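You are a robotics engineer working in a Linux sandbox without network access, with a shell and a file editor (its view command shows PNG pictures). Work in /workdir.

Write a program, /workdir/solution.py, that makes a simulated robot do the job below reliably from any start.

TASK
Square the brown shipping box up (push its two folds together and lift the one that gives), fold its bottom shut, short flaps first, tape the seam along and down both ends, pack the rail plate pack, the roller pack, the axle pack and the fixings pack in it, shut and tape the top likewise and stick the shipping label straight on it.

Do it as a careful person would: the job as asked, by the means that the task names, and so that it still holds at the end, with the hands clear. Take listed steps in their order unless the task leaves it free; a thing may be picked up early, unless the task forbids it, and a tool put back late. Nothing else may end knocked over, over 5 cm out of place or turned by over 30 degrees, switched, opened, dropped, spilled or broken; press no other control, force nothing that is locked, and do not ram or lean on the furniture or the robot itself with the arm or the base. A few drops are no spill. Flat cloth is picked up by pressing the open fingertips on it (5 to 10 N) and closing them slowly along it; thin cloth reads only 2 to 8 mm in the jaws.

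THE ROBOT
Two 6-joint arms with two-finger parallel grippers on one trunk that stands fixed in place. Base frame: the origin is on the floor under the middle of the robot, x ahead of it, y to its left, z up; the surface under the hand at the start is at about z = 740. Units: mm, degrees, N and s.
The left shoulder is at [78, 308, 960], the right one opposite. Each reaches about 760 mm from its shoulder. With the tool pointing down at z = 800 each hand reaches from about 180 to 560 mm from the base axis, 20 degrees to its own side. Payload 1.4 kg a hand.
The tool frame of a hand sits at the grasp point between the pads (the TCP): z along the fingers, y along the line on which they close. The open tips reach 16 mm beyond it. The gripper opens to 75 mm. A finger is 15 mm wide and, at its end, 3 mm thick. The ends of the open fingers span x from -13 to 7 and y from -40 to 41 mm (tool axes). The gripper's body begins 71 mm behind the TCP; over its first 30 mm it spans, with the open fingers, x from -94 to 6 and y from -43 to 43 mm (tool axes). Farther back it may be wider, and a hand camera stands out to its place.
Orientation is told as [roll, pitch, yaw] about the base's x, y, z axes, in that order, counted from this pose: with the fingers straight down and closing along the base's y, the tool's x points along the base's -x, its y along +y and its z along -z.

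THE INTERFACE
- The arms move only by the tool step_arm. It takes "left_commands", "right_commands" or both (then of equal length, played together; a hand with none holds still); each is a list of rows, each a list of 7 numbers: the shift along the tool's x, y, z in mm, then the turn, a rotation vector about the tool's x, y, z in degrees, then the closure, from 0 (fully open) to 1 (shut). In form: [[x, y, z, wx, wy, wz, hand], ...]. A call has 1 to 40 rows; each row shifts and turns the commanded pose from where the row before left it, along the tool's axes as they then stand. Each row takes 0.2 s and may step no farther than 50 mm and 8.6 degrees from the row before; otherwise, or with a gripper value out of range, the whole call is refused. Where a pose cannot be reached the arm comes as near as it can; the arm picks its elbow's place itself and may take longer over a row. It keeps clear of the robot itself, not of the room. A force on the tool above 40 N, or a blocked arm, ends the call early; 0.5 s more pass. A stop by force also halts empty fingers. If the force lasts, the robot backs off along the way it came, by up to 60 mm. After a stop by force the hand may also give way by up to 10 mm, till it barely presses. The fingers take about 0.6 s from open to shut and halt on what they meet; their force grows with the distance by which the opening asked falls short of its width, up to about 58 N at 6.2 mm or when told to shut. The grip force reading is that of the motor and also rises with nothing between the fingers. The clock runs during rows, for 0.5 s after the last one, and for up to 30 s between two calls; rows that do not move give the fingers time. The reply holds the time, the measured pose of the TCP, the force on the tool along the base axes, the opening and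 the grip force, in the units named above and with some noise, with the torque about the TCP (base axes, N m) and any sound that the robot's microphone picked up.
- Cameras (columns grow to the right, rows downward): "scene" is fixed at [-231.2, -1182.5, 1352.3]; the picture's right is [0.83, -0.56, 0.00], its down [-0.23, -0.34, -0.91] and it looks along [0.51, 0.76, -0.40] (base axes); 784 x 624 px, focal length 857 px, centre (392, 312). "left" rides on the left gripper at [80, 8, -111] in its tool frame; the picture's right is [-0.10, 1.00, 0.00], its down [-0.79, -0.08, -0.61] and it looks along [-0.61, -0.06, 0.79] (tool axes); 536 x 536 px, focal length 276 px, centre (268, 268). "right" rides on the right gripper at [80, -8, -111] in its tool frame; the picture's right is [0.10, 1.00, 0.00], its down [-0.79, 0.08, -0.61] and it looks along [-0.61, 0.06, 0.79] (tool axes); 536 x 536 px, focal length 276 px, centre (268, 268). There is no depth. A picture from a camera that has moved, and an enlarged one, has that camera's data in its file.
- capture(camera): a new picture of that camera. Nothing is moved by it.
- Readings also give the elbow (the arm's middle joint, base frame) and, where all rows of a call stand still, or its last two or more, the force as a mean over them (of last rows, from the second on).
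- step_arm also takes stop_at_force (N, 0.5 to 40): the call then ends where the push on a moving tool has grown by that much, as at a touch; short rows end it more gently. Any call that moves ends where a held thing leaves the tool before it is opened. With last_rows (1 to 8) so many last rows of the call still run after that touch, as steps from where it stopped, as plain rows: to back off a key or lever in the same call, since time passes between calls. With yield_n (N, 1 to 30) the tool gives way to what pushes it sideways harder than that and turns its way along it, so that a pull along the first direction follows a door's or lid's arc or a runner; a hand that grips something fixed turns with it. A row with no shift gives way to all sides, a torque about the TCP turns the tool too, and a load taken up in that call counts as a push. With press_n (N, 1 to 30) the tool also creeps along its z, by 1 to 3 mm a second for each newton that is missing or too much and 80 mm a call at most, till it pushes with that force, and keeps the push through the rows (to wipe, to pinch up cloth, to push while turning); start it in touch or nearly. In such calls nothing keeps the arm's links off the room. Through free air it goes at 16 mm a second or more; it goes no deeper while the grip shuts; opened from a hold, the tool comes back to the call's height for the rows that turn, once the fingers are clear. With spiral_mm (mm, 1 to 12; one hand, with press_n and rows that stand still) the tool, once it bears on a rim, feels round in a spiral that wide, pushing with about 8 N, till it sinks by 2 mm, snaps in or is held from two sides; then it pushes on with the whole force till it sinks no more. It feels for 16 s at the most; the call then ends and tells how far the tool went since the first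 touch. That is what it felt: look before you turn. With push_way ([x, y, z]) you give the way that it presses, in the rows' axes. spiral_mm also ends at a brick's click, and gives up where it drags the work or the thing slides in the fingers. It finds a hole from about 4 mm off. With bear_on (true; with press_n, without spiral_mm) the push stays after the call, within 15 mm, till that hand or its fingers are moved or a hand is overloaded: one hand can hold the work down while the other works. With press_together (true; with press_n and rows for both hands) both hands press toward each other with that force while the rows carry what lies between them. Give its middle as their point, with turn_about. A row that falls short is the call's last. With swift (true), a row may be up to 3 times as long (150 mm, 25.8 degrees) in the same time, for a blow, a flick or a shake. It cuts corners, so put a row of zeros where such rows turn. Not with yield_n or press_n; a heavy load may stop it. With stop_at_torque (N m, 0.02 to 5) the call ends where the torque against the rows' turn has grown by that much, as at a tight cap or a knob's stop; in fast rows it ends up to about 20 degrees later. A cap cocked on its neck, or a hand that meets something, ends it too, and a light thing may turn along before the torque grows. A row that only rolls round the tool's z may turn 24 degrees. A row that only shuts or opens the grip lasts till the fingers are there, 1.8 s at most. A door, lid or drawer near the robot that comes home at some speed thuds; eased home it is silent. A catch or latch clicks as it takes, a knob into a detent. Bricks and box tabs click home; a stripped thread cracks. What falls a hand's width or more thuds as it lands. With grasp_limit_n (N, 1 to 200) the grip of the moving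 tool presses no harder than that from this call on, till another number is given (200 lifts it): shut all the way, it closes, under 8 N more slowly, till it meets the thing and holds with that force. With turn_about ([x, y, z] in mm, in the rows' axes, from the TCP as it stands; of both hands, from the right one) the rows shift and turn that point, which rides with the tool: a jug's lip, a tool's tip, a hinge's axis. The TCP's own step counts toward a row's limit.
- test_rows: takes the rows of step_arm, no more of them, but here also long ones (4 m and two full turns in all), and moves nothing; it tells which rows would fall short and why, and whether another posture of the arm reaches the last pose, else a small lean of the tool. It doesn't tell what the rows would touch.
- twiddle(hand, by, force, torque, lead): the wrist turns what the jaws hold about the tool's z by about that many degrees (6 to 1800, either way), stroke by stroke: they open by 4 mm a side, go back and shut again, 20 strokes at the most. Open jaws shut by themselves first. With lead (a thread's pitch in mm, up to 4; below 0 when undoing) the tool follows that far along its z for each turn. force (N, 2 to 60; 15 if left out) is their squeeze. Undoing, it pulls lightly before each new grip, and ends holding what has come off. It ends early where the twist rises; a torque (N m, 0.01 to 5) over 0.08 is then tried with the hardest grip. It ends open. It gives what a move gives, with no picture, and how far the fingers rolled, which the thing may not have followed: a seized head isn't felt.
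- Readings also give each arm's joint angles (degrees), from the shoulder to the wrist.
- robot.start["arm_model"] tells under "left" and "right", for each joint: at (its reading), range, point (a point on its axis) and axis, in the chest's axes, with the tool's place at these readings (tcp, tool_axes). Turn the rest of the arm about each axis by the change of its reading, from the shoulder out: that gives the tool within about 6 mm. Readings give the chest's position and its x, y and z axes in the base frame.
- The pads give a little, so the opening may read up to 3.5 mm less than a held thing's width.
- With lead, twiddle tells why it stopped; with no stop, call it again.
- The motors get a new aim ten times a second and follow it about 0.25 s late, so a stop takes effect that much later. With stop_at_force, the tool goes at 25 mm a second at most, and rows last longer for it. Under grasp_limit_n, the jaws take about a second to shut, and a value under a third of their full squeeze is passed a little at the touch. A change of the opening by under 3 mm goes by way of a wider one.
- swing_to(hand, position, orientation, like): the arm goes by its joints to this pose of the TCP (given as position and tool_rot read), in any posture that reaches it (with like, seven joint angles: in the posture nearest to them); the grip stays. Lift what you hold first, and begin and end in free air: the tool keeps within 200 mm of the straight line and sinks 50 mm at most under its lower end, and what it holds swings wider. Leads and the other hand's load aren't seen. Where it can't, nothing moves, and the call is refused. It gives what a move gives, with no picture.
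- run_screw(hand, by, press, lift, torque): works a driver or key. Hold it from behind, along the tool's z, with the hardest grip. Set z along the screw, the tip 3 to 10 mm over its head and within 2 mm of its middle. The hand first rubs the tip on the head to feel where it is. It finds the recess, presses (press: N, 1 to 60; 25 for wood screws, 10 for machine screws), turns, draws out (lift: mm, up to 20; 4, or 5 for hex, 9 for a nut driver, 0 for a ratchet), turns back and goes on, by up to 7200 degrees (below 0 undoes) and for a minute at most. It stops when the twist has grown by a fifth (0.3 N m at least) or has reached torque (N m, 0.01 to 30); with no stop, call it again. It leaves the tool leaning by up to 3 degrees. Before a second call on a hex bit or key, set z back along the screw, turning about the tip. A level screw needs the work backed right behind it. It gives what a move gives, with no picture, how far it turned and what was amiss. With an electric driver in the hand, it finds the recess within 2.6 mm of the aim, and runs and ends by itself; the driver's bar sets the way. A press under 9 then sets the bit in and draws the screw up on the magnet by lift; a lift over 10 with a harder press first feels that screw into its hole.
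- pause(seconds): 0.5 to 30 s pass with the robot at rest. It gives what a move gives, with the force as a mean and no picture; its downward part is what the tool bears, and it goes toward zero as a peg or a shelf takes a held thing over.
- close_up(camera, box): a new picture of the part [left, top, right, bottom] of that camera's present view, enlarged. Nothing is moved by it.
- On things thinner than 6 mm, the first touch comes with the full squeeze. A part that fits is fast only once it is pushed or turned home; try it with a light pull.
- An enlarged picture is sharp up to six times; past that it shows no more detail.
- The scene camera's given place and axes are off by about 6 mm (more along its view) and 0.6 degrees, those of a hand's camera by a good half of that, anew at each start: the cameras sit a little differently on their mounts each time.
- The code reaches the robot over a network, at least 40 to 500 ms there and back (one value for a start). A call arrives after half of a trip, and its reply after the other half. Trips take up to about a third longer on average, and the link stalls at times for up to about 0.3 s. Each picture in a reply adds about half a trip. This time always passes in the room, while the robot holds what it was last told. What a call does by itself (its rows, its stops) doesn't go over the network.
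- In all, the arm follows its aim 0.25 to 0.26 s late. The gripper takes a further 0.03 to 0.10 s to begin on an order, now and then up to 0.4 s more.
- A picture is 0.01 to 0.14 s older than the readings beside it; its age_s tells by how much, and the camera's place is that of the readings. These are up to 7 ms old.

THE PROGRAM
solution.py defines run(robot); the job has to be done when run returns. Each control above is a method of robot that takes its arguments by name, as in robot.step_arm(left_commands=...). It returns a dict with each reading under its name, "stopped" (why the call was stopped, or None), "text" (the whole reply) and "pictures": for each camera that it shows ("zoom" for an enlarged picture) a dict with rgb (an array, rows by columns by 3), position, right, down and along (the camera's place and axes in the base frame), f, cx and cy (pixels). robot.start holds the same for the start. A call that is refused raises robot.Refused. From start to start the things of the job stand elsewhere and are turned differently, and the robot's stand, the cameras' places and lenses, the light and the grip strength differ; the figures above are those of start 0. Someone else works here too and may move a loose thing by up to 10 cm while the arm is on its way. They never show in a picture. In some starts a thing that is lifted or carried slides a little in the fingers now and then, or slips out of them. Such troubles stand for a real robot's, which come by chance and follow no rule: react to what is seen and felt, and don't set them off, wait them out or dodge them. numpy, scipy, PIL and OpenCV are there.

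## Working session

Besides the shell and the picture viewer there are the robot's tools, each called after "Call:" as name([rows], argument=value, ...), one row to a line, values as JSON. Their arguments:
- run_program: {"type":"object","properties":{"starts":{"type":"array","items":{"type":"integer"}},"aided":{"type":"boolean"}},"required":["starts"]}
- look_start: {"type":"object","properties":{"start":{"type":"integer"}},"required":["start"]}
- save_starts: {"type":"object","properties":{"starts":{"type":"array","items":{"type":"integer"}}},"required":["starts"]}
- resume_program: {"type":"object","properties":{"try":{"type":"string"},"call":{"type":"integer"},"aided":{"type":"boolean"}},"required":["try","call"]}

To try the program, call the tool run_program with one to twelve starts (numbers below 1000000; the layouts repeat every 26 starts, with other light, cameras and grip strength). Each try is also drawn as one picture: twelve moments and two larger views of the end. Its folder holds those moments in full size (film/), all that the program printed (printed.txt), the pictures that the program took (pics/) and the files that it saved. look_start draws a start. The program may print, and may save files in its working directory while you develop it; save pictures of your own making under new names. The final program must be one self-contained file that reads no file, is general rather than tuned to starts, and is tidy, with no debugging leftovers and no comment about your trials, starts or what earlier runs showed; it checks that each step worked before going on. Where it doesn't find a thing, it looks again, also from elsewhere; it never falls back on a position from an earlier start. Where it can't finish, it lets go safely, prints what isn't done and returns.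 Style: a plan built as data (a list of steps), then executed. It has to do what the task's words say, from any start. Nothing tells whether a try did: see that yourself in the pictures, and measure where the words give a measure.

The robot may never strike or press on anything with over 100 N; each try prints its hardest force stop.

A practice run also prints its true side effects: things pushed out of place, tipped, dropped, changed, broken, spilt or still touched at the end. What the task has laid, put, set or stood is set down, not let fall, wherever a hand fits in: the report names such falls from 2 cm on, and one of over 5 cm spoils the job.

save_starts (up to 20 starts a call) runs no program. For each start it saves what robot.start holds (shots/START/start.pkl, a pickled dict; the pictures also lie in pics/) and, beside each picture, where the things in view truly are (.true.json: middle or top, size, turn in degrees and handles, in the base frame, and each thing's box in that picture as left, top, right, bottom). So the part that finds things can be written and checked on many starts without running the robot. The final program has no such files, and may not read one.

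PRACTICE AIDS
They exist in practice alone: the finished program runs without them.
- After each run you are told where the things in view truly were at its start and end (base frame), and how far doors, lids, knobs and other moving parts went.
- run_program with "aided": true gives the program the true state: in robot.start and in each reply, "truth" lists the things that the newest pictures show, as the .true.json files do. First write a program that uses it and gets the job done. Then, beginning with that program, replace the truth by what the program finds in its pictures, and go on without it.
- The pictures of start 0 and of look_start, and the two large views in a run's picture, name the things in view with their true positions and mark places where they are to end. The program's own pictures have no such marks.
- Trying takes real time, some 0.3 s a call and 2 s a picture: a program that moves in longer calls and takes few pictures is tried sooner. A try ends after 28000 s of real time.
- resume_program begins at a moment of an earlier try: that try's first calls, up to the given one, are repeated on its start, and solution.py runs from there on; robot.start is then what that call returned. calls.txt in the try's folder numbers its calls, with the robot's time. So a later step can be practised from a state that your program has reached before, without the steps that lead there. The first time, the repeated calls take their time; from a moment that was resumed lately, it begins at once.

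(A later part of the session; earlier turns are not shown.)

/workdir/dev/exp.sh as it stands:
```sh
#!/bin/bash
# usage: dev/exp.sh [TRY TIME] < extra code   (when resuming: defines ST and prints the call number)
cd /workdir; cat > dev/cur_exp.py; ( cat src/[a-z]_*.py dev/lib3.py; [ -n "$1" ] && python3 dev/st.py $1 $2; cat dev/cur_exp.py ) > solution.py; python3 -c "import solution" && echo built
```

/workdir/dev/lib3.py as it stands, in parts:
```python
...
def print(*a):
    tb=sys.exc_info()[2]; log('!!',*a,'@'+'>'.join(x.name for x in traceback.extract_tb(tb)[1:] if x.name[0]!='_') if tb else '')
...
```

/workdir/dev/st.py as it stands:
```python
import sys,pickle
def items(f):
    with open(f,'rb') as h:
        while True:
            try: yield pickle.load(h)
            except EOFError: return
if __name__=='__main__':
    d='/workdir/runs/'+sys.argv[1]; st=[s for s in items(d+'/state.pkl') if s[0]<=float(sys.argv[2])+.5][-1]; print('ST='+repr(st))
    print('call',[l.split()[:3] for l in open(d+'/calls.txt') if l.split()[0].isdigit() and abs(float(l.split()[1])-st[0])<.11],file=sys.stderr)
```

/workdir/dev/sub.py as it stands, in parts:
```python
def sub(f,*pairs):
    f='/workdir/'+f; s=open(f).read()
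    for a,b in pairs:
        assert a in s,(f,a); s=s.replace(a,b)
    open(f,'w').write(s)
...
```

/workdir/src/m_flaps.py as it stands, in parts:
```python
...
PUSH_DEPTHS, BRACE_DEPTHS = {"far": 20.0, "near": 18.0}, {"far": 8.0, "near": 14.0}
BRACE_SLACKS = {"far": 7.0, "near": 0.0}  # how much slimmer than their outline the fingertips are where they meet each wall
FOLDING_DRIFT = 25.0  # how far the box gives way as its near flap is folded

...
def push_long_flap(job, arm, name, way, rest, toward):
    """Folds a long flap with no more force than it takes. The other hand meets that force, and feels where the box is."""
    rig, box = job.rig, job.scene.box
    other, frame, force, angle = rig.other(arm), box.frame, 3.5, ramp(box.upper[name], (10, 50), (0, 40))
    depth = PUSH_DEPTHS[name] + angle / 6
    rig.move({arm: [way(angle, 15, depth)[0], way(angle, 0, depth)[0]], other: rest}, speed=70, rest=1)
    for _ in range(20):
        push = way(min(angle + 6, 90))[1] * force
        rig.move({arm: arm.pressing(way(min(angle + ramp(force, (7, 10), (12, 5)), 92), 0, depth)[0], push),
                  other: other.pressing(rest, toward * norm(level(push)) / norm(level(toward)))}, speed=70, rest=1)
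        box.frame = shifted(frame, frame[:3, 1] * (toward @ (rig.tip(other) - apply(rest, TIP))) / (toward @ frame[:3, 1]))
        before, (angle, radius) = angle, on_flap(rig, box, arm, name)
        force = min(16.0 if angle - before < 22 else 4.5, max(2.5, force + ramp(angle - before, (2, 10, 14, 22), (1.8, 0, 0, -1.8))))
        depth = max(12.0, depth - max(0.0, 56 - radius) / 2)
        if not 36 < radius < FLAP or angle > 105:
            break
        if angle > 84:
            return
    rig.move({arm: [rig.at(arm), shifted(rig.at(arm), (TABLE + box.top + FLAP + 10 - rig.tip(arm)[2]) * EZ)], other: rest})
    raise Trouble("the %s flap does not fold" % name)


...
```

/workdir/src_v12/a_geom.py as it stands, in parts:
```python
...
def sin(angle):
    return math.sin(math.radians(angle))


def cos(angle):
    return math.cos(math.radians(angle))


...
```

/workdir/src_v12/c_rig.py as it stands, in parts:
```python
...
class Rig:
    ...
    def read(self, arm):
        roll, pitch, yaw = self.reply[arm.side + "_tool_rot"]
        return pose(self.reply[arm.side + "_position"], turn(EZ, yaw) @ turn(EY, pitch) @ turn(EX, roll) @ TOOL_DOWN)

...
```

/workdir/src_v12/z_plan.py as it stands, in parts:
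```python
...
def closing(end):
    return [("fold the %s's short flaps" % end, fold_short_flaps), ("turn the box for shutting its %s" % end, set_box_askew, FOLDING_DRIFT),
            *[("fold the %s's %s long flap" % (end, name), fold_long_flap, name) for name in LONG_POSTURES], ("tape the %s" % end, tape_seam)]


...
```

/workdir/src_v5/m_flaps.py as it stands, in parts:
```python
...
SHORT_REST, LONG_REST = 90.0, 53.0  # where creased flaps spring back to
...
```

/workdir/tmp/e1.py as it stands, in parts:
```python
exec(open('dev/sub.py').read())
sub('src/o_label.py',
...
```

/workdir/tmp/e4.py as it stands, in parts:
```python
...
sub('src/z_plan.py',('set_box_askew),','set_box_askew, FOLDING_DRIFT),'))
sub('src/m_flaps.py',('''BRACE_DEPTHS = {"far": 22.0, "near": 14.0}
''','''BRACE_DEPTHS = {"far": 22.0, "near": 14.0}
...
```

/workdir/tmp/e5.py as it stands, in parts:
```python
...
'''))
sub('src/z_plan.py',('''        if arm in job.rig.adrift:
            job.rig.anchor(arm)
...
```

```bash
cd /workdir && cat > tmp/r3.py <<'E'
import sys,glob,re,math
for d in sorted(sum([glob.glob('/workdir/runs/%s*'%a) for a in sys.argv[1:]],[])):
    L=open(d+'/moves.txt').read().splitlines(); box=None; a=None; out=[]; intape=False
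    for l in L:
        k=re.search(r' box \d+ T(\d) (\S+) ',l)
        if k: box=list(map(int,k[2].split(',')))
        if '== fold_long_flap far' in l and a is None: a=box
        if '== tape_seam' in l:
            intape=True
            if a: y=math.radians(a[2]); dx,dy=box[0]-a[0],box[1]-a[1]; out.append('u%d v%d yaw%d'%(dx*math.cos(y)+dy*math.sin(y),dy*math.cos(y)-dx*math.sin(y),box[2]-a[2])); a=None
        if '== turn_box' in l or '== stick' in l: intape=False
        if intape and re.search(r'^\d+ carry',l) and out[-1]!='RECARRY': out.append('RECARRY')
    print(d[-3:],' | '.join(out))
E
python3 tmp/r3.py 078
```

```text
130 u0 v17 yaw-2 | u-1 v1 yaw-1
131 u4 v29 yaw-2 | RECARRY
133 u-8 v4 yaw3 | u-2 v-3 yaw-1 | RECARRY
135 u-3 v25 yaw1 | u0 v-2 yaw0
136 u3 v35 yaw-4 | u0 v-2 yaw0
138 u14 v23 yaw2 | u-3 v-2 yaw0 | RECARRY
139 u-2 v4 yaw-3 | u-1 v-1 yaw-1
140 u0 v29 yaw-2 | u2 v-1 yaw0
143 u1 v24 yaw-2 | u0 v-4 yaw1
144 u2 v37 yaw-5 | RECARRY | u-2 v-3 yaw-1
149 u0 v33 yaw-2 | u4 v0 yaw0
150 u-4 v27 yaw2 | u-4 v-2 yaw-1
```

```bash
cd /workdir && cat src/k_square.py src/l_carry.py
```

```text
# ---------------------------------------------------------------- squaring the box up

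TIP_CORNERS = np.array([(x, y, 0) for x in (-7, 7) for y in (-3, 3)], float)
WEDGE = vec(-45, 0, -23)  # the hollow of the fingers' sloping edge
UPRIGHT, OVERBENT = 97, 135
SQUARING_DRIFT = 22.0  # how far the box gives way to the left as its walls are bent over


def touching(point, normal, axes):
    """The pose in which the shut fingertips touch a surface at a point."""
    return tip_at(point + normal * np.max(TIP_CORNERS @ axes.T @ -normal), axes)


def rising_fold(angle):
    """Where the right fold is, in the flat box's frame, when the short walls stand at an angle."""
    return vec(HALF_LENGTH + 2 * HALF_WIDTH * cos(angle) + CARD * sin(angle), 0, CARD + (2 * HALF_WIDTH + 2) * sin(angle))


def backing_pose(flat, angle, away, up, lean_y, roll):
    """The left fingertips stand on the table behind the left fold; they lean back as the walls rise, to push at the crease itself."""
    axes = pointing(ramp(angle, (8, 12), (30, 44.5)), lean_y, roll)
    return flat @ touching(vec(FLAT_ENDS[0] - 5 - away, 0, up), EZ, axes)


def lifting_pose(flat, angle, hook, away, up, lean_x, lean_y, late_x, late_y):
    """The right fingers carry the fold on their flat side (hook 0), roll round (1) and take it in their hollow (2).

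    Also tells with which of their points they touch it."""
    rolled, depth = min(hook, 1), ramp(angle, (20, 60), (CARD, 24))
    axes = pointing(lean_x + rolled * (late_x - lean_x), lean_y + rolled * (late_y - lean_y), 90 * rolled)
    beside = vec(-1 - 28 * sin(90 * rolled), (2 + 0.3 * depth) * cos(90 * rolled), TIP[2] - depth)
    contact = beside + (hook - rolled) * (WEDGE - beside)
    return flat @ tip_at(rising_fold(angle) + (away, 0, up + (1 - rolled) * 7 * abs(sin(lean_y))), axes, contact), contact


def plan_squaring(job, start):
    """How the hands are to lean, how far from the middle of the folds they take hold,
    and where the box must be shoved so that it clears the other things when it leans over."""
    left, right = job.rig.arms
    blocks, flat, things = job.scene.blocks("box"), job.scene.box.base, job.scene.blocks("box", "table")
    for shove in range(0, 151, 15):
        shoved, drifted = (flat @ pose(shift * EX) for shift in (shove, shove - SQUARING_DRIFT))
        if all(clearances(speckle(panel), things).min() > 8 for angle in (UPRIGHT, 115, OVERBENT) for panel in tube(drifted, angle).blocks()[:3]):
            break
    for aside in (0, -16, -32):
        backs, lifts = ([((frame @ pose(aside * EY), angle, *stage, 0), blocks + tube(frame, angle).blocks()) for frame, angle, *stage in stages] for stages in (
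            [(flat, UPRIGHT, 0), (flat, start, 15), (shoved, UPRIGHT, 0)],
            [(flat, start, 0, 14), (flat, 55, 0, 0), (flat, UPRIGHT, 0, 0), (flat, UPRIGHT, 2, 0), (shoved, OVERBENT, 2, 0), (shoved, 85, 2, 15)]))

        def backing_cases(*lean):
            cases = [(backing_pose(*stage, *lean), near) for stage, near in backs]
            return cases + [(left.pressing(tool, push * flat[:3, 0] - 8 * EZ), []) for tool, _ in cases[:2] for push in (6, 16)]

        backing, left_room = best_posture(left, backing_cases, [(-28, 5, 35), (-8, 0, 8)])
        lifting, right_room = best_posture(right, lambda *lean: [(right.unwound(lifting_pose(*stage, *lean)[0]), near) for stage, near in lifts],
                                           [(-4, 0, 4), (-10, 12, 35), (-22, 0, 15), (-15, 0, 15)])
        yield min(left_room, right_room), backing, lifting, pose(aside * EY), shove
        if min(left_room, right_room) > 6:
            return


def square_box(job):
    """Pushes the two folds together, lifts the right one, and holds the walls past square until their creases have set."""
    rig, scene = job.rig, job.scene
    left, right = rig.arms
    clear_work_place(job)
    flat, start = scene.box.base, min(88 - scene.box.skew, 85)
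    room, back_lean, lift_lean, aside, shove = max(plan_squaring(job, start), key=lambda plan: plan[0])
    if room < -8:
        raise Trouble("there is no room to square the box up")

    def backing(angle, away=0, up=0):
        return backing_pose(flat @ aside, angle, away, up, *back_lean)

    def lifting(angle, hook=0, push=0, down=0, away=0, up=0):
        tool, contact = lifting_pose(flat @ aside, angle, hook, away - ramp(push, (10, 20), (0, 20)), up, *lift_lean)
        return right.pressing(right.unwound(tool), -push * flat[:3, 0] - down * EZ, contact)

    def squeeze(*stages):
        rig.move({left: [left.pressing(backing(angle), 0.8 * push * flat[:3, 0] - ramp(push, (3, 12), (3, 8)) * EZ)
                         for angle, _, push, _ in stages], right: [lifting(*stage) for stage in stages]}, speed=80, spin=40, rest=1)

    def sweep(angles):
        squeeze(*[(angle, 0, ramp(angle, (12, 18, 30, 50, 70), (19, 15, 10, 6.5, 4.5)), 0) for angle in angles if angle > start])

    def raise_to(angles, again=0):
        """A box that rises as one flat board is lowered again, which squeezes it harder."""
        sweep(angles)
        got, wanted = (norm(apply(inverse(flat), tips)[::2] - (FLAT_ENDS[0], 0)) for tips in (rig.tip(right), apply(lifting(angles[-1]), TIP)))
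        if got > wanted + 7:
            sweep([*range(angles[-1], 10, -5), 12, 10])
            if again:
                return raise_to(angles, again - 1)
        if not -30 < got - wanted <= 7:
            raise Trouble("the fold has not risen as it should")

    rig.travel(left, backing(start, 15 + start / 3, 50), scene.blocks(), 0)
    rig.travel(right, lifting(start, away=14, up=60), scene.blocks(), 0)
    flat = expect_box(job).base
    scene.doubts = [tube(flat, angle) for angle in (0, 20, 45, 70, 90)]
    rig.move({left: [backing(start, 12, 4), backing(start, 0, 2)], right: [lifting(start, away=14), lifting(start, away=6, up=-1)]}, speed=60)
    if start < 8:
        squeeze((0, 0, 0, 1), (0, 0, 12, 1.5), (8, 0, 16, 0), *[(angle, 0, 19, 0) for angle in range(8, 13)])
        rig.wait(2)
    if start < 45:
        raise_to(range(15, 51, 5), again=2)
    raise_to((*range(55, 95, 5), UPRIGHT))
    squeeze(*[(UPRIGHT, hook, 4, 0) for hook in (0.25, 0.5, 0.75, 1)])
    right.opening = 55
    squeeze((UPRIGHT, 1, 4, 0), (UPRIGHT, 2, 4, 2))
    if shove:
        rig.move({left: left.pressing(backing(UPRIGHT, 2, 10), 4 * flat[:3, 0])})
        flat = flat @ pose(shove * EX)
        rig.move({left: left.pressing(backing(UPRIGHT, 2, 10), 5 * flat[:3, 0]), right: lifting(UPRIGHT, 2, 4, 2)}, speed=60)
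    scene.box = tube(flat, 88)
    rig.move({right: [lifting(UPRIGHT + 5, 2, 4.5, 3), lifting(UPRIGHT + 5, 2, 4, 6)]}, rest=1)
    rig.move({left: [backing(UPRIGHT, 2, 5), backing(UPRIGHT, 34, 55)], right: [rig.aim[right], lifting(110, 2, 3.5, 6.5)]})
    rig.travel(left, lookout(left), scene.blocks("box") + tube(flat, 112).blocks())
    rig.move({right: [lifting(angle, 2, ramp(angle, (110, OVERBENT), (3.5, 1.5)), 6.5) for angle in range(110, OVERBENT + 1, 5)]}, speed=60, rest=1)
    rig.wait(20)
    rig.move({right: [lifting(angle, 2) for angle in range(OVERBENT, 84, -5)] + [lifting(80, 2, away=15), lifting(80, 2, away=30, up=50)]}, speed=80, rest=1)
    if abs(see_box(job).skew) > 8:
        raise Trouble("the box does not stay square")


# ---------------------------------------------------------------- carrying and turning the box
# The box hangs between the shut left fingertips, a pivot, and the open right ones, which turn it.

CLAMP_FORCE, CLAMP_POINT, TUMBLE_HEIGHTS = 9.5, vec(6, 0, 16), vec(190, 215, 240)


def pivot_pose(axle, away, lean_x, lean_y, roll):
    return axle @ touching(vec(-END_WALL - away, 0, -5), -EX, pointing(lean_x, lean_y, roll))


def fork_pose(axle, away, cone, sweep):
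    across = vec(0, cos(sweep), -sin(sweep))
    along, side = across * sin(cone) - EX * cos(cone), -across * cos(cone) - EX * sin(cone)
    return axle @ tip_at((END_WALL + away) * EX, np.column_stack([side, np.cross(along, side), along]), CLAMP_POINT)


def carry_stages(scene, box, goal, tumble):
    """The stages of a move of the box, as frames on its axle with its turn, and the room that the box has on its way."""
    toward_top = 26 * EY * (box.turns > 1)  # the hands have more room so, when the box stands on its bottom
    first, last = (state.frame @ pose(state.height * EZ + turn(EX, -90 * state.turns) @ toward_top) for state in (box, box.moved(goal, tumble)))
    hull, things = moved_balls(inverse(first) @ box.middle, box.hull()), scene.blocks("box", "table")
    for lifted in TABLE + TUMBLE_HEIGHTS - norm(toward_top) if tumble else first[2, 3] + (vec(22, 100) if box.turns % 3 else vec(4)):
        high = [shifted(axle, (lifted - axle[2, 3]) * EZ) for axle in (first, last)]
        stages = [(first, 0.0), *((blend(*high, share), 90 * share * tumble) for share in np.linspace(0, 1, 7)), (last, 90.0 * tumble)]
        rooms = [min(clearances(moved_balls(axle @ pose(rot=turn(EX, lag - turned)), hull), things).min() for lag in {0, most_lag * tumble})
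                 for (axle, turned), most_lag in zip(stages, (0, *[7.5] * 7, 3.5))]
        if min(rooms) > min(10, rooms[0] - 3, rooms[-1] - 3):
            break
    return stages, min(rooms[-1], min(rooms[1:]) + max(0, 15 - rooms[0]))


def plan_carry(job, box, goal, tumble):
    """The stages of a move of the box, the hands' poses for them, and the room left."""
    left, right = job.rig.arms
    after, blocks = box.moved(goal, tumble), job.scene.blocks("box")
    stages, box_room = carry_stages(job.scene, box, goal, tumble)
    checks = [(stages[i], away, blocks + state.blocks()) for i, state in ((0, box), (-1, after)) for away in (0, 40)]
    checks += [(stages[i], 0, blocks) for i in (1, 4, 7)]

    def fork_cases(cone, sweep):
        for (axle, turned), away, near in checks:
            tool = fork_pose(axle, away, cone, sweep + turned)
            yield tool, near
            if near is blocks:
                yield right.pressing(tool, -CLAMP_FORCE * axle[:3, 0]), []

    pivot, left_room = best_posture(left, lambda *lean: [(pivot_pose(axle, away, *lean), near) for (axle, _), away, near in checks],
                                    [(38, 50, 62), (-25, 15, 45), (-50, 0, 50)], tries=40)
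    sweeps = (65, 80, 110) if box.turns == 3 else (-15, 60 - 40 * tumble, 110)
    (cone, sweep), right_room = best_posture(right, fork_cases, [(22, 32, 42 if tumble else 82), sweeps], 75, tries=40)

    def hands(stage, away=0.0, force=0.0):
        axle, turned = stage
        return {left: left.pressing(pivot_pose(axle, away, *pivot), force * axle[:3, 0]),
                right: right.pressing(fork_pose(axle, away, cone, sweep + turned), -force * axle[:3, 0], CLAMP_POINT)}

    return stages, hands, min(left_room, right_room, box_room)


def together(moments):
    """Turns a list of poses by arm into lists of poses by arm."""
    return {arm: [moment[arm] for moment in moments] for arm in moments[0]}


def carry_box(job, goal, tumble=False):
    rig, scene, box = job.rig, job.scene, job.scene.box
    stages, hands, room = plan_carry(job, box, goal, tumble)
    if room < -6:
        raise Trouble("there is no room to move the box")
    for arm, tool in hands(stages[0], 40).items():
        rig.travel(arm, tool, scene.blocks(), 75 * (arm is rig.right))
    box, scene.box_home = expect_box(job), goal
    stages = carry_stages(scene, box, goal, tumble)[0]
    rig.move(together([hands(stages[0]), hands(stages[0], 0, CLAMP_FORCE)]), speed=60, rest=1)
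    scene.doubts = [box, box.moved(goal, tumble)]
    rig.move(together([hands(stage, 0, CLAMP_FORCE) for stage in stages[1:-1]]), speed=90, spin=22)
    axle, turned = stages[-1]
    rig.move(hands((shifted(axle, -2 * EZ), turned), 0, CLAMP_FORCE), speed=60, rest=1)
    rig.move(together([hands(stages[-1]), hands(stages[-1], 40)]), speed=60, rest=1)
    scene.box, scene.doubts = box.moved(goal, tumble), [box.moved(goal)] * tumble
    if see_box(job).turns != box.turns + tumble or strayed(goal, scene.box.frame, 35, 12):
        raise Trouble("the box has not arrived")


def box_places(scene, usual, shifts, skews):
    """Places for the box round a usual one, the best first; it may overhang the table's edge a little."""
    places = [(max(usual[0], scene.front_edge + 85) + dx, usual[1] + dy, usual[2] + skew) for dx, dy, skew in itertools.product(range(-60, 31, 15), shifts, skews)]
    places = [place for place in places if place[0] >= scene.front_edge + 40]
    places.sort(key=lambda place: norm((vec(*place) - usual) * (1, 1, 4)) + 2 * max(0, scene.front_edge + 85 - place[0]))
    return [flat_pose(x, y, TABLE, yaw) for x, y, yaw in places]


def first_with_room(places, *measures):
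    """The first place that has ample room by all measures, the cheapest of which comes first, or else the one with most."""
    best, most, ample = None, -8.0, 14.0
    for place in places:
        room = 99.0
        for measure in measures:
            if room > most + 2:
                room, ample = min(room, measure(place)), ample - (measure is measures[-1])
        if room > most + 2:
            best, most = place, room
        if most > ample:
            break
    if best is None:
        raise Trouble("there is no place with room for this")
    return best


def tumble_start(job, goal, places):
    """Where the box is slid first, so that there is room to roll it and it need not be held in the air for a long way."""
    box = job.scene.box
    nearby = [blend(box.frame, goal, share) for share in (0.7, 0.55, 0.42, 0.3)]

    def sliding_room(place):
        return carry_stages(job.scene, box, place, False)[1]

    def rolling_room(place):
        return plan_carry(job, box.moved(place), goal, True)[2]

    if rolling_room(box.frame) < 1:
        return first_with_room(nearby + places, sliding_room, rolling_room)
    if gap(box.frame, goal)[0] < 175:
        return box.frame
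    return next((place for place in nearby if sliding_room(place) > 12 and rolling_room(place) > 1), box.frame)


def turn_box(job, turns):
    """Rolls the box away from the robot, a quarter turn at a time, to where the hands can reach into it."""
    scene = job.scene
    while scene.box.turns < turns:
        if scene.box.turns == 0 and scene.box.skew > 15:
            square_box(job)
        box, places = scene.box, box_places(scene, (365, -20, -92), range(-140, 61, 20), (0, -8, 8))
        goal = first_with_room(places, lambda place: 490 - norm(place[:2, 3] - ARM_BASE["left"][:2]) if box.turns == 2 else 99,
                               lambda place: carry_stages(scene, box.moved(place), place, True)[1],
                               lambda place: plan_carry(job, box.moved(place), place, True)[2])
        start = tumble_start(job, goal, places)
        if strayed(box.frame, start, 12, 5):
            carry_box(job, start)
        carry_box(job, goal, True)
```

```bash
cd /workdir && python3 - <<'E'
exec(open('dev/sub.py').read())
sub('src/m_flaps.py',
('FOLDING_DRIFT = 25.0  # how far the box gives way as its near flap is folded','FOLDING_DRIFTS = {"bottom": 15.0, "top": 0.0}  # how far the box gives way as a near flap is folded'),
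('''    depth = PUSH_DEPTHS[name] + angle / 6
''','''    depth, box.upper[name] = PUSH_DEPTHS[name] + angle / 6, max(box.upper[name], LONG_REST / 2)
'''))
sub('src/z_plan.py',('FOLDING_DRIFT)','FOLDING_DRIFTS[end])'))
E
cat src/j_packs.py
```

```text
# ---------------------------------------------------------------- the packs
# They wait on the left, clear of the work, and go into the middle of the box in two stacks, which leaves the short flaps room to bend.
# The long pack lies toward one end, so that the flap at the other can be bent past it.

# Each has its place along and across the box, the pack under it, and how far along it may lie from that place.
STACKS = {"rail plate": (25, 27, None, 6), "roller": (0, -27, None, 8), "axle": (0, -27, "roller", 3), "fixings": (0, 27, "rail plate", 2)}
WAITING_LINE, HOVER = 150.0, 52.0
DEPTHS = (1, 0.8, 0.6, 0.3, 0.15)


def pack_grip(name, flip, tilt, shift=0.0, lean=0.0):
    """The tool's pose, in a pack's frame, when it holds the pack across its width."""
    tips = (shift, 0, 8 + 26 * abs(sin(lean)) - PACKS[name][2] / 2)
    return pose(rot=turn(EZ, 180 * flip)) @ tip_at(tips, turn(EX, lean) @ turn(EY, -tilt) @ TOOL_DOWN)


def pack_load(name, grip):
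    length, _, height = PACKS[name]
    return Load(name, grip, 1.2, balls=[(x * (length - height) / 2, y, 0, height / 2) for x in (-1, -0.5, 0, 0.5, 1) for y in (-8, 8)])


def squared(grip):
    """What becomes of a leaning grip when the jaws have turned the pack square to them."""
    return pose(grip[:3, 3], tool_axes(grip[:3, 2] * (1, 0, 1), EY * grip[1, 1]))


def above(tool, up=HOVER):
    """A pose from which the fingers come down to another without straying along the line on which they close."""
    return shifted(tool, up * (EZ - tool[2, 1] * tool[:3, 1]))


def pick_cases(scene, name, tool):
    return [(each, scene.blocks(name)) for each in (tool, above(tool))]


def any_grip(job, name):
    """An arm and a grip with which a pack can be taken where it lies, and the room that they have."""
    frame, found = job.scene.packs[name], []
    for arm in job.rig.arms:
        for flip in (0, 1):
            numbers, room = best_posture(arm, lambda *numbers: pick_cases(job.scene, name, frame @ pack_grip(name, flip, *numbers)),
                                         [(-15, 8, 48), (-8, 0, 8), (-12, 0, 12)], PACKS[name][1] + 20, tries=40)
            found.append((arm, pack_grip(name, flip, *numbers), room))
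    return max(found, key=lambda way: way[2] + 25 * (way[0] is job.rig.left))


def take_pack(job, name, arm, grip):
    rig, scene = job.rig, job.scene
    last, width = scene.packs[name], PACKS[name][1]
    rig.travel(arm, above(last @ grip), scene.blocks(), width + 24)
    if strayed(last, see_pack(job, name, roam=False), 15, 12):
        raise Trouble("the %s pack is no longer where it was" % name)
    tool = scene.packs[name] @ grip
    arm.opening = max(width + vec(24, 18, 12), key=lambda opening: min(5, clearances(arm.shape(tool, opening)[0][:12], scene.blocks(name, "table")).min()))
    rig.move({arm: above(tool, 32)}, rest=1)
    scene.handled.add(name)
    rig.move({arm: rig.settle(arm, above(tool, 32)) @ tool}, rest=1)
    if abs(rig.grip(arm, 45) + 2 - width) > 6:
        raise Trouble("the fingers have missed the %s pack" % name)
    along, _, up = (inverse(scene.packs[name]) @ rig.at(arm))[:3, 3]
    arm.load = pack_load(name, squared(pose((along, grip[1, 3], up), grip[:3, :3])))
    rig.move({arm: above(tool)}, rest=1)


def check_pack_in_hand(job, arm):
    name = arm.load.name
    grip = find_in_hand(job.eyes.shoot(arm), name, [CUBE * PACKS[name] / 2], arm.load.grip)
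    if grip is None:
        raise Trouble("the %s pack has slipped" % name)
    if strayed(grip, arm.load.grip, 14, 8):
        raise Trouble("the %s pack has turned in the fingers" % name)
    arm.load = pack_load(name, grip)


def release_pack(job, arm, place):
    """Sets the pack down at a place just under it."""
    rig, width = job.rig, PACKS[arm.load.name][1]
    tool = place @ arm.load.grip
    rig.move({arm: shifted(tool, 10 * EZ)}, rest=1)
    tool = rig.settle(arm, shifted(tool, 10 * EZ)) @ tool
    rig.move({arm: shifted(tool, -2 * EZ)}, speed=60, rest=1)
    arm.load = Load()
    rig.move({arm: tool})
    rig.jaws(arm, width + 11)


def lay_flat(job, name):
    """Tips a pack over if it has come to rest on its side or its end."""
    rig, scene, last = job.rig, job.scene, job.scene.packs[name]
    high, wide = abs(last[2, :3] @ PACKS[name]), PACKS[name][2]
    if abs(last[2, 2]) > 0.5:
        return

    def tipping(angle, back, flip, way, tilt, lean):
        edge = flat_pose(*last[:2, 3], TABLE + angle / 20, heading(last[:3, 2]) + 90 + 180 * flip) @ pose(way * wide / 2 * EY, turn(EX, -way * angle))
        return edge @ tip_at((0, -way * wide / 2, high - 18), turn(EX, way * lean) @ turn(EY, -tilt) @ TOOL_DOWN) @ pose(-back * EZ)

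    def plan(arm, *manner):
        posture, room = best_posture(arm, lambda *posture: [(tipping(*stage, *manner, *posture), scene.blocks(name)) for stage in itertools.product((48, 0), (0, HOVER))],
                                     [(-15, 8, 45), (0, 0, 8)], wide + 20, tries=40)
        return room, arm, (*manner, *posture)

    room, arm, manner = max((plan(*each) for each in itertools.product(rig.arms, (0, 1), (1, -1))), key=lambda found: found[0])
    if room < -4:
        raise Trouble("no hand can tip the %s pack over" % name)
    make_way(job, arm)
    rig.travel(arm, tipping(0, HOVER, *manner), scene.blocks(), wide + 24)
    if strayed(last, see_pack(job, name, roam=False), 8, 8):
        raise Trouble("the %s pack is no longer where it was" % name)
    scene.handled.add(name)
    rig.move({arm: tipping(0, 0, *manner)}, rest=1)
    rig.grip(arm, 20)
    rig.move({arm: [tipping(angle, 0, *manner) for angle in (16, 32, 48)]}, rest=1)
    rig.jaws(arm, wide + 20)
    rig.move({arm: tipping(48, HOVER, *manner)}, speed=40, rest=1)
    if abs(see_pack(job, name)[2, 2]) < 0.5:
        raise Trouble("the %s pack still does not lie flat" % name)


def waiting_place(job, name, arm, grip):
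    """The free place farthest from the work where an arm can put a pack, and the left one can take it again."""
    scene, left = job.scene, job.rig.left

    def needs(frame, half):
        fingers = [(x, side * (half[1] + 12), 0, 9) for x in (-14, 0, 14) for side in (-1, 1)]
        return moved_balls(frame, np.vstack([speckle((np.eye(4), half * (1, 1, 0))) + (0, 0, 0, 7), fingers]))

    half, blocks, places = PACKS[name] / 2, scene.blocks(name, "table"), []
    others = np.vstack([(0, 0, 0, 0)] + [needs(frame, PACKS[other] / 2) for other, frame in scene.packs.items() if other != name])
    for x, y, skew in itertools.product(range(240, 600, 14), range(0, int(scene.left_edge) - 25, 14), (0, -20, 20, -45, 45)):
        out = vec(x, y) - ARM_BASE["left"][:2]
        place = flat_pose(x, y, TABLE + half[2], heading(out) + skew)
        outline = apply(place, CUBE * half)
        if norm(out) > 265 and outline[:, 0].min() > scene.front_edge + 12 and outline[:, 1].max() < scene.left_edge - 14:
            places.append((min(outline[:, 1].min(), WAITING_LINE + 15) + 0.08 * min(y, 390) - 0.08 * abs(norm(out) - 330) - 0.2 * abs(skew), place))
    for _, place in sorted(places, key=lambda pair: -pair[0]):
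        if min(clearances(others, [(place, half)]).min(), clearances(needs(place, half), blocks).min()) > 2:
            for turned in (place, place @ pose(rot=turn(EZ, 180))):
                if min(posture_room(each, pick_cases(scene, name, tool), 70) for each, tool in ((arm, turned @ grip), (left, place @ pack_grip(name, 0, 14)))) > 6:
                    return turned
    raise Trouble("there is no free place for the %s pack" % name)


def set_pack_aside(job, name):
    rig, scene = job.rig, job.scene
    lay_flat(job, name)
    arm, grip, room = any_grip(job, name)
    if room < -4:
        raise Trouble("no hand can take the %s pack" % name)
    place = waiting_place(job, name, arm, squared(grip))
    make_way(job, arm)
    take_pack(job, name, arm, grip)
    rig.travel(arm, above(place @ arm.load.grip), scene.blocks(name))
    scene.packs[name] = place
    check_pack_in_hand(job, arm)
    release_pack(job, arm, place)
    rig.move({arm: above(rig.aim[arm])}, rest=1)
    see_pack(job, name)


def clear_work_place(job):
    """Moves the packs that lie where the box and the hands will have to go, and the others too if they take up too much room."""
    scene, moves = job.scene, dict.fromkeys(PACKS, 0)

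    def in_the_way(name):
        return apply(scene.packs[name], CUBE * PACKS[name] / 2)[:, 1].min() < WAITING_LINE - 12

    while any(in_the_way(name) for name in PACKS):
        names = ([name for name in PACKS if in_the_way(name) and moves[name] < 2] or [name for name in PACKS if not moves[name] and any_grip(job, name)[2] > 4]
                 or [name for name in PACKS if in_the_way(name) and moves[name] < 3])
        if not names:
            return
        name = next((name for name in sorted(names, key=moves.get) if any_grip(job, name)[2] > 4), names[0])
        set_pack_aside(job, name)
        moves[name] += 1


def place_in_box(box, name):
    along, across, under, _ = STACKS[name]
    return box.frame @ pose((along, across, 2 * CARD + PACKS[name][2] / 2 + (PACKS[under][2] if under else 0)))


def plan_lowering(job, name):
    """The grip with which the left hand can reach a pack's place in the box, and the pack's poses on its way there from above (1)."""
    scene, blocks = job.scene, job.scene.blocks(name, "box") + job.scene.box.blocks(left=0, right=0)

    def lowering(share, lean, lean_x, lean_y):
        place, high = place_in_box(scene.box, name), ramp(share, (0.3, 1), (0, 1))
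        rise = TABLE + scene.box.top + FLAP + 28 + PACKS[name][2] / 2 - place[2, 3]
        return place @ pose((0, STACKS[name][1] * ramp(share, (0.2, 0.6), (0, -0.6)), share * rise), from_rotvec((lean + high * (lean_y - lean), high * lean_x, 0)))

    def cases(tilt, shift, *leans):
        return [(lowering(share, *leans) @ pack_grip(name, 0, tilt, shift), blocks) for share in (0, 1, 0.3, 0.65)]

    tilt, shift, *leans = choose(job.rig.left, cases, [(0, 10, 18), (-10, 2, 16), (-10, 0, 10), (-25, 0, 10), (-10, 0, 25)], PACKS[name][1] + 12)
    return pack_grip(name, 0, tilt, shift), lambda share: lowering(share, *leans)


def leave_in_box(job, lowering):
    rig, left = job.rig, job.rig.left
    name, grip = left.load.name, left.load.grip
    release_pack(job, left, lowering(0))
    job.scene.packs.pop(name, None)
    rig.move({left: [lowering(share) @ grip for share in DEPTHS[::-1]]}, speed=150, rest=1)


def put_in_box(job, name):
    rig, scene, left = job.rig, job.scene, job.rig.left
    if name not in scene.packs:
        return
    lay_flat(job, name)
    grip, lowering = plan_lowering(job, name)

    def room(frame):
        return posture_room(left, pick_cases(scene, name, frame @ grip), PACKS[name][1] + 20)

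    def best_way_round():
        return max((scene.packs[name] @ pose(rot=turn(EZ, angle)) for angle in (0, 180)), key=room)

    if room(best_way_round()) < 2:
        set_pack_aside(job, name)
    scene.packs[name] = best_way_round()
    swept = np.vstack([left.shape(lowering(share) @ grip)[0] for share in (0, 1)])
    rig.travel(rig.right, lookout(rig.right, int(between(swept, rig.right.shape(lookout(rig.right, 1))[0]) > 45)), scene.blocks())
    take_pack(job, name, left, grip)
    rig.travel(left, lowering(1) @ left.load.grip, scene.blocks(name))
    check_pack_in_hand(job, left)
    expect_box(job)
    rig.move({left: [lowering(share) @ left.load.grip for share in DEPTHS]})
    leave_in_box(job, lowering)


def look_into_box(job):
    """A picture from over the box's near side, which shows both its ends alike."""
    box, left, blocks = job.scene.box, job.rig.left, job.scene.blocks()

    def viewing(back, up, *lean):
        return box.frame @ tip_at((0, -back, box.top + FLAP + up), pointing(*lean, 0), MOUNTS["left"][:3, 3])

    manner = choose(left, lambda *manner: [(viewing(*manner), blocks)], [(85, 110, 135), (165, 180, 220), (-4, 0, 14), (-8, 0, 12)], tries=40)
    job.rig.travel(left, viewing(*manner), blocks, 0)
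    return job.eyes.shoot(left)


def shift_in_box(job, name, by):
    """Shifts a pack that lies near its place along the box."""
    rig, left = job.rig, job.rig.left
    grip, lowering = plan_lowering(job, name)
    rig.travel(left, lowering(1) @ grip, job.scene.blocks(), PACKS[name][1] + 11)
    rig.move({left: [lowering(share) @ grip for share in (*DEPTHS, 0)]}, rest=1)
    rig.grip(left, 45)
    left.load = pack_load(name, shifted(grip, ((inverse(lowering(0)) @ rig.at(left))[0, 3] + by - grip[0, 3]) * EX))
    leave_in_box(job, lowering)


def centre_in_box(job, name):
    """Looks for a pack in the box, and shifts it if it is in the way of a short flap."""
    scene = job.scene
    for _ in range(3):
        picture = look_into_box(job)
        place = place_in_box(see_box(job, [picture], roam=False), name)
        found = fit_on_table([picture], name, [CUBE * PACKS[name] / 2], [place], scene.blocks("table"), (20, 12, 6, 4, 3), least=0.3)
        if found is None or strayed(place, found, 25, 10):
            floor = apply(scene.box.frame, [(u, v, 25) for u in range(-116, 117, 4) for v in range(-80, 81, 4)])
            if sample(picture.mask(name) * (picture.rgb @ COLOURS[name][4] > 35), picture.project(floor)[0]).sum() < 15:
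                raise Trouble("the %s pack is not in the box" % name)
            return
        off = (inverse(place) @ found)[0, 3]
        if abs(off) < STACKS[name][3]:
            return
        shift_in_box(job, name, -off)
```

View /workdir/runs/078_start144/film.png

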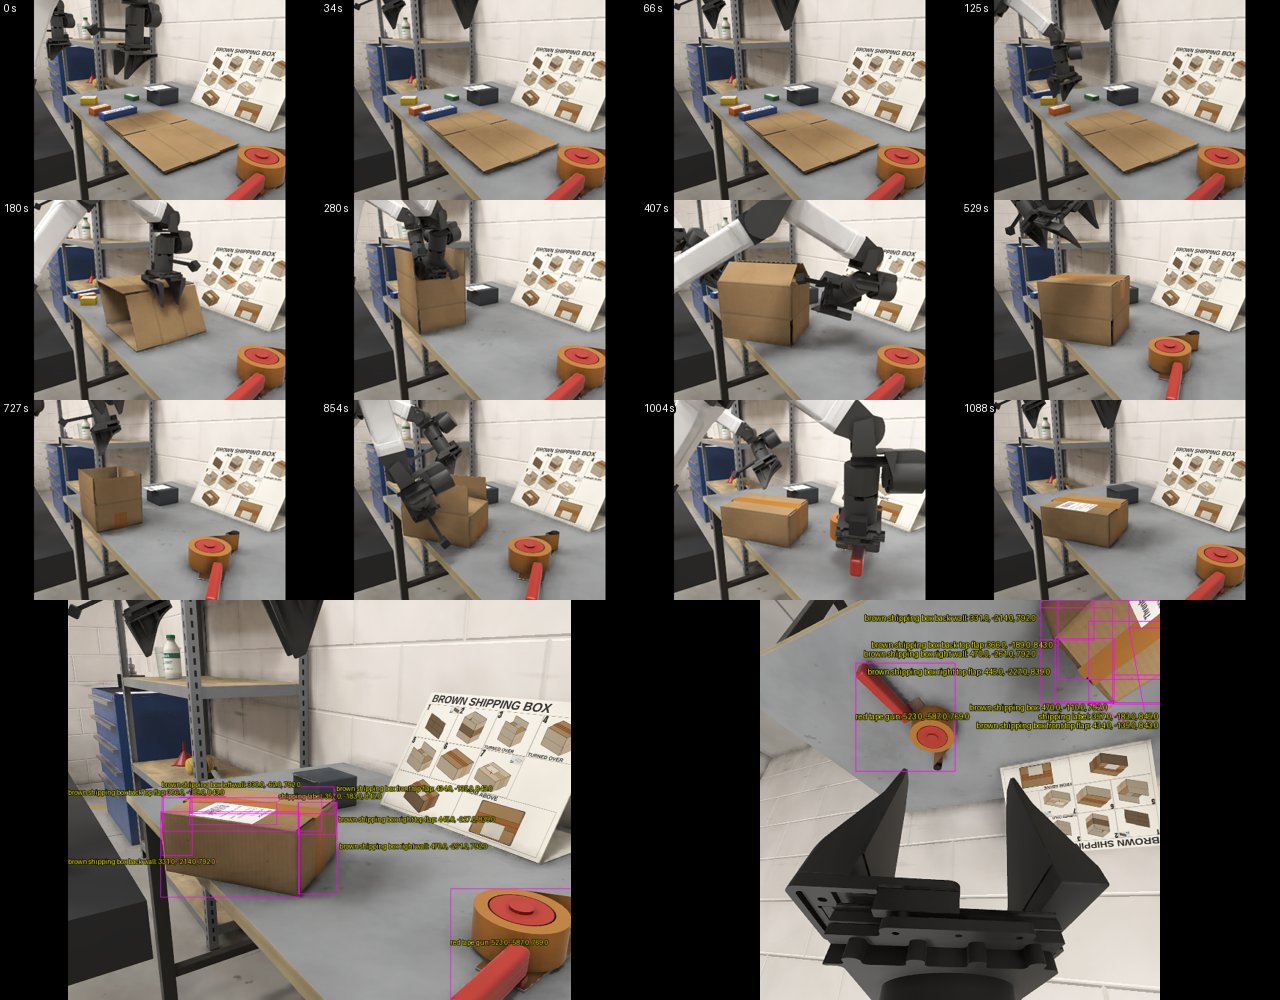

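```bash
cd /workdir && cp -r src src_v13 && echo | dev/exp.sh && timeout 200 python3 dev/dry.py 22 2>&1 | tail -5
```

```text
built
   pin 21 [-50.  76.  50. -33. -87.]
  22 put the roller pack in {'choose-l@plan_lowering': 4} 
   pin 28 [-43.  69.  46. -37. -89.]
22 sim 891 cpu 60 (444, -301, -90) (443, -249, -90) (365, -20, -92) (380, -160, -53) (400, -145, -53) (365, -20, -92) (395, -160, -53) (415, -145, -53) (380, -200, -62)
```

Call:
run_program(starts=[151,152,153,154,155,157,158,160,163,171,172,174])

```text
start 151: the program ran to its end; ended at 1198 s after 582 calls; force stops 0; side effects: none; picture: runs/084_start151/film.png
truly, at the start (base frame, mm): rail plate pack middle [451.0, 241.0, 754.0], turned -11.0 degrees; brown shipping box inside top [443.0, -144.0, 828.0], turned -63.0 degrees; roller pack middle [717.0, 240.0, 755.0], turned -25.0 degrees; axle pack middle [542.0, 134.0, 751.0], turned -54.0 degrees; fixings pack middle [421.0, 83.0, 757.0], turned 36.0 degrees; shipping label middle [693.0, 100.0, 815.0], turned -100.0 degrees; brown shipping box left bottom flap middle [387.0, -133.0, 749.0], turned to 0.0 degrees (shut 90.0, open 0.0); brown shipping box front bottom flap middle [399.0, -166.0, 742.0], turned to 0.0 degrees (shut 90.0, open 0.0); brown shipping box left wall middle [466.0, -92.0, 749.0], turned to 2.0 degrees (shut 90.0, open 0.0); brown shipping box left top flap middle [546.0, -50.0, 749.0], turned to 0.0 degrees (shut 90.0, open 0.0); brown shipping box back bottom flap middle [477.0, -317.0, 752.0], turned to 0.0 degrees (shut 90.0, open 0.0); brown shipping box front top flap middle [566.0, -80.0, 742.0], turned to 0.0 degrees (shut 90.0, open 0.0); brown shipping box back wall middle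 [561.0, -274.0, 752.0], turned to 178.0 degrees (shut 90.0, open 0.0); brown shipping box right bottom flap middle [497.0, -346.0, 745.0], turned to -0.0 degrees (shut 90.0, open 0.0); brown shipping box right wall middle [577.0, -305.0, 745.0], turned to 2.0 degrees (shut 90.0, open 0.0); brown shipping box back top flap middle [644.0, -231.0, 752.0], turned to 0.0 degrees (shut 90.0, open 0.0)
truly, at the end (base frame, mm): brown shipping box middle [462.0, -101.0, 792.0], turned -53.0 degrees; shipping label middle [355.0, -180.0, 845.0], turned -143.0 degrees; brown shipping box right top flap middle [441.0, -219.0, 839.0], turned to 89.9 degrees (shut 90.0, open 0.0); brown shipping box back top flap middle [361.0, -184.0, 843.0], turned to 90.2 degrees (shut 90.0, open 0.0); brown shipping box back wall middle [327.0, -210.0, 792.0], turned to 91.7 degrees (shut 90.0, open 0.0); brown shipping box right wall middle [468.0, -253.0, 792.0], turned to 88.3 degrees (shut 90.0, open 0.0); brown shipping box front top flap middle [428.0, -127.0, 843.0], turned to 90.2 degrees (shut 90.0, open 0.0); brown shipping box left top flap middle [348.0, -92.0, 836.0], turned to 94.3 degrees (shut 90.0, open 0.0); brown shipping box back bottom flap middle [361.0, -184.0, 742.0], turned to 90.0 degrees (shut 90.0, open 0.0); brown shipping box left wall middle [321.0, -58.0, 792.0], turned to 88.3 degrees (shut 90.0, open 0.0)
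truly, parts that move: brown shipping box left bottom flap turns from 90 (shut) to 0 (open) degrees: 0 at the start, 0 to 154.6 on the way, 89.7 at the end; brown shipping box front bottom flap turns from 90 (shut) to 0 (open) degrees: 0 at the start, 0 to 90.4 on the way, 90 at the end; brown shipping box left wall turns from 90 (shut) to 0 (open) degrees: 2 at the start, 2 to 134.3 on the way, 88.3 at the end; brown shipping box left top flap turns from 90 (shut) to 0 (open) degrees: 0 at the start, 0 to 154.9 on the way, 94.3 at the end; brown shipping box back bottom flap turns from 90 (shut) to 0 (open) degrees: 0 at the start, 0 to 90.3 on the way, 90 at the end; brown shipping box front top flap turns from 90 (shut) to 0 (open) degrees: 0 at the start, -1.5 to 90.3 on the way, 90.2 at the end; brown shipping box back wall turns from 90 (shut) to 0 (open) degrees: 178 at the start, 45.7 to 178 on the way, 91.7 at the end; brown shipping box right bottom flap turns from 90 (shut) to 0 (open) degrees: -0 at the start, -0 to 152.3 on the way, 89.7 at the end

start 152: the program ran to its end; ended at 1165 s after 539 calls; force stops 0; side effects: none; picture: runs/084_start152/film.png
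truly, at the start (base frame, mm): rail plate pack middle [376.0, -24.0, 754.0], turned -6.0 degrees; brown shipping box inside top [400.0, -215.0, 828.0], turned -90.0 degrees; roller pack middle [578.0, 153.0, 755.0], turned -130.0 degrees; axle pack middle [437.0, 210.0, 751.0], turned -28.0 degrees; fixings pack middle [311.0, 151.0, 757.0], turned -132.0 degrees; shipping label middle [620.0, 20.0, 815.0], turned -90.0 degrees; brown shipping box front bottom flap middle [351.0, -215.0, 742.0], turned to 0.0 degrees (shut 90.0, open 0.0); brown shipping box left bottom flap middle [355.0, -180.0, 749.0], turned to 0.0 degrees (shut 90.0, open 0.0); brown shipping box back bottom flap middle [351.0, -385.0, 752.0], turned to 0.0 degrees (shut 90.0, open 0.0); brown shipping box left wall middle [445.0, -180.0, 749.0], turned to 2.0 degrees (shut 90.0, open 0.0); brown shipping box back wall middle [445.0, -385.0, 752.0], turned to 178.0 degrees (shut 90.0, open 0.0); brown shipping box right bottom flap middle [355.0, -420.0, 745.0], turned to -0.0 degrees (shut 90.0, open 0.0); brown shipping box front top flap middle [539.0, -215.0, 742.0], turned to 0.0 degrees (shut 90.0, open 0.0); brown shipping box left top flap middle [535.0, -180.0, 749.0], turned to 0.0 degrees (shut 90.0, open 0.0); brown shipping box back top flap middle [539.0, -385.0, 752.0], turned to 0.0 degrees (shut 90.0, open 0.0); red tape gun middle [469.0, -641.0, 769.0], turned 10.0 degrees
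truly, at the end (base frame, mm): brown shipping box middle [462.0, -104.0, 792.0], turned -55.0 degrees; shipping label middle [350.0, -179.0, 845.0], turned -146.0 degrees; brown shipping box right top flap middle [437.0, -221.0, 839.0], turned to 90.0 degrees (shut 90.0, open 0.0); brown shipping box back top flap middle [358.0, -183.0, 843.0], turned to 90.2 degrees (shut 90.0, open 0.0); brown shipping box right wall middle [463.0, -256.0, 792.0], turned to 88.4 degrees (shut 90.0, open 0.0); brown shipping box back wall middle [323.0, -208.0, 792.0], turned to 91.6 degrees (shut 90.0, open 0.0); brown shipping box front top flap middle [427.0, -129.0, 843.0], turned to 90.2 degrees (shut 90.0, open 0.0); brown shipping box left top flap middle [348.0, -91.0, 837.0], turned to 93.2 degrees (shut 90.0, open 0.0); red tape gun middle [473.0, -647.0, 769.0], turned 10.0 degrees; brown shipping box left wall middle [322.0, -57.0, 792.0], turned to 88.4 degrees (shut 90.0, open 0.0)
truly, parts that move: brown shipping box front bottom flap turns from 90 (shut) to 0 (open) degrees: 0 at the start, -1.5 to 90.4 on the way, 90 at the end; brown shipping box left bottom flap turns from 90 (shut) to 0 (open) degrees: 0 at the start, 0 to 153.5 on the way, 89.7 at the end; brown shipping box back bottom flap turns from 90 (shut) to 0 (open) degrees: 0 at the start, -1.5 to 90.3 on the way, 90 at the end; brown shipping box left wall turns from 90 (shut) to 0 (open) degrees: 2 at the start, 2 to 133 on the way, 88.4 at the end; brown shipping box back wall turns from 90 (shut) to 0 (open) degrees: 178 at the start, 47 to 178 on the way, 91.6 at the end; brown shipping box right bottom flap turns from 90 (shut) to 0 (open) degrees: -0 at the start, -0 to 152.1 on the way, 89.7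 at the end; brown shipping box front top flap turns from 90 (shut) to 0 (open) degrees: 0 at the start, -2.4 to 90.4 on the way, 90.2 at the end; brown shipping box left top flap turns from 90 (shut) to 0 (open) degrees: 0 at the start, 0 to 153.2 on the way, 93.2 at the end

start 153: the program ran to its end; ended at 1341 s after 585 calls; force stops 0; side effects: none; picture: runs/084_start153/film.png
truly, at the start (base frame, mm): rail plate pack middle [459.0, 122.0, 754.0], turned 1.0 degrees; brown shipping box inside top [326.0, -260.0, 828.0], turned -83.0 degrees; roller pack middle [395.0, -57.0, 755.0], turned 72.0 degrees; axle pack middle [634.0, -212.0, 751.0], turned -79.0 degrees; fixings pack middle [374.0, 208.0, 757.0], turned 175.0 degrees; shipping label middle [521.0, 4.0, 815.0], turned -87.0 degrees; brown shipping box left bottom flap middle [277.0, -231.0, 749.0], turned to 0.0 degrees (shut 90.0, open 0.0); brown shipping box front bottom flap middle [277.0, -267.0, 742.0], turned to 0.0 degrees (shut 90.0, open 0.0); brown shipping box left wall middle [366.0, -220.0, 749.0], turned to 2.0 degrees (shut 90.0, open 0.0); brown shipping box back bottom flap middle [299.0, -435.0, 752.0], turned to 0.0 degrees (shut 90.0, open 0.0); brown shipping box left top flap middle [455.0, -208.0, 749.0], turned to 0.0 degrees (shut 90.0, open 0.0); brown shipping box front top flap middle [464.0, -243.0, 742.0], turned to 0.0 degrees (shut 90.0, open 0.0); brown shipping box back wall middle [392.0, -423.0, 752.0], turned to 178.0 degrees (shut 90.0, open 0.0); brown shipping box right bottom flap middle [307.0, -469.0, 745.0], turned to -0.0 degrees (shut 90.0, open 0.0); brown shipping box right wall middle [397.0, -458.0, 745.0], turned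 to 2.0 degrees (shut 90.0, open 0.0); brown shipping box back top flap middle [485.0, -411.0, 752.0], turned to 0.0 degrees (shut 90.0, open 0.0)
truly, at the end (base frame, mm): brown shipping box middle [465.0, -150.0, 792.0], turned -61.0 degrees; shipping label middle [339.0, -209.0, 846.0], turned -152.0 degrees; brown shipping box right top flap middle [428.0, -263.0, 839.0], turned to 89.9 degrees (shut 90.0, open 0.0); brown shipping box back top flap middle [354.0, -218.0, 843.0], turned to 90.0 degrees (shut 90.0, open 0.0); brown shipping box right wall middle [450.0, -301.0, 792.0], turned to 88.2 degrees (shut 90.0, open 0.0); brown shipping box back wall middle [316.0, -239.0, 792.0], turned to 91.8 degrees (shut 90.0, open 0.0); brown shipping box front top flap middle [427.0, -171.0, 843.0], turned to 90.2 degrees (shut 90.0, open 0.0); brown shipping box left top flap middle [353.0, -125.0, 836.0], turned to 93.8 degrees (shut 90.0, open 0.0)
truly, parts that move: brown shipping box left bottom flap turns from 90 (shut) to 0 (open) degrees: 0 at the start, 0 to 153.4 on the way, 89.7 at the end; brown shipping box front bottom flap turns from 90 (shut) to 0 (open) degrees: 0 at the start, -1.5 to 90.4 on the way, 90 at the end; brown shipping box left wall turns from 90 (shut) to 0 (open) degrees: 2 at the start, 2 to 132.7 on the way, 88.2 at the end; brown shipping box back bottom flap turns from 90 (shut) to 0 (open) degrees: 0 at the start, -1.5 to 90.4 on the way, 90 at the end; brown shipping box left top flap turns from 90 (shut) to 0 (open) degrees: 0 at the start, 0 to 154.1 on the way, 93.8 at the end; brown shipping box front top flap turns from 90 (shut) to 0 (open) degrees: 0 at the start, -3.4 to 90.4 on the way, 90.2 at the end; brown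 shipping box back wall turns from 90 (shut) to 0 (open) degrees: 178 at the start, 47.3 to 178 on the way, 91.8 at the end; brown shipping box right bottom flap turns from 90 (shut) to 0 (open) degrees: -0 at the start, -0 to 151.4 on the way, 89.7 at the end

start 154: the program ran to its end; ended at 1148 s after 589 calls; force stops 0; side effects: none; picture: runs/084_start154/film.png
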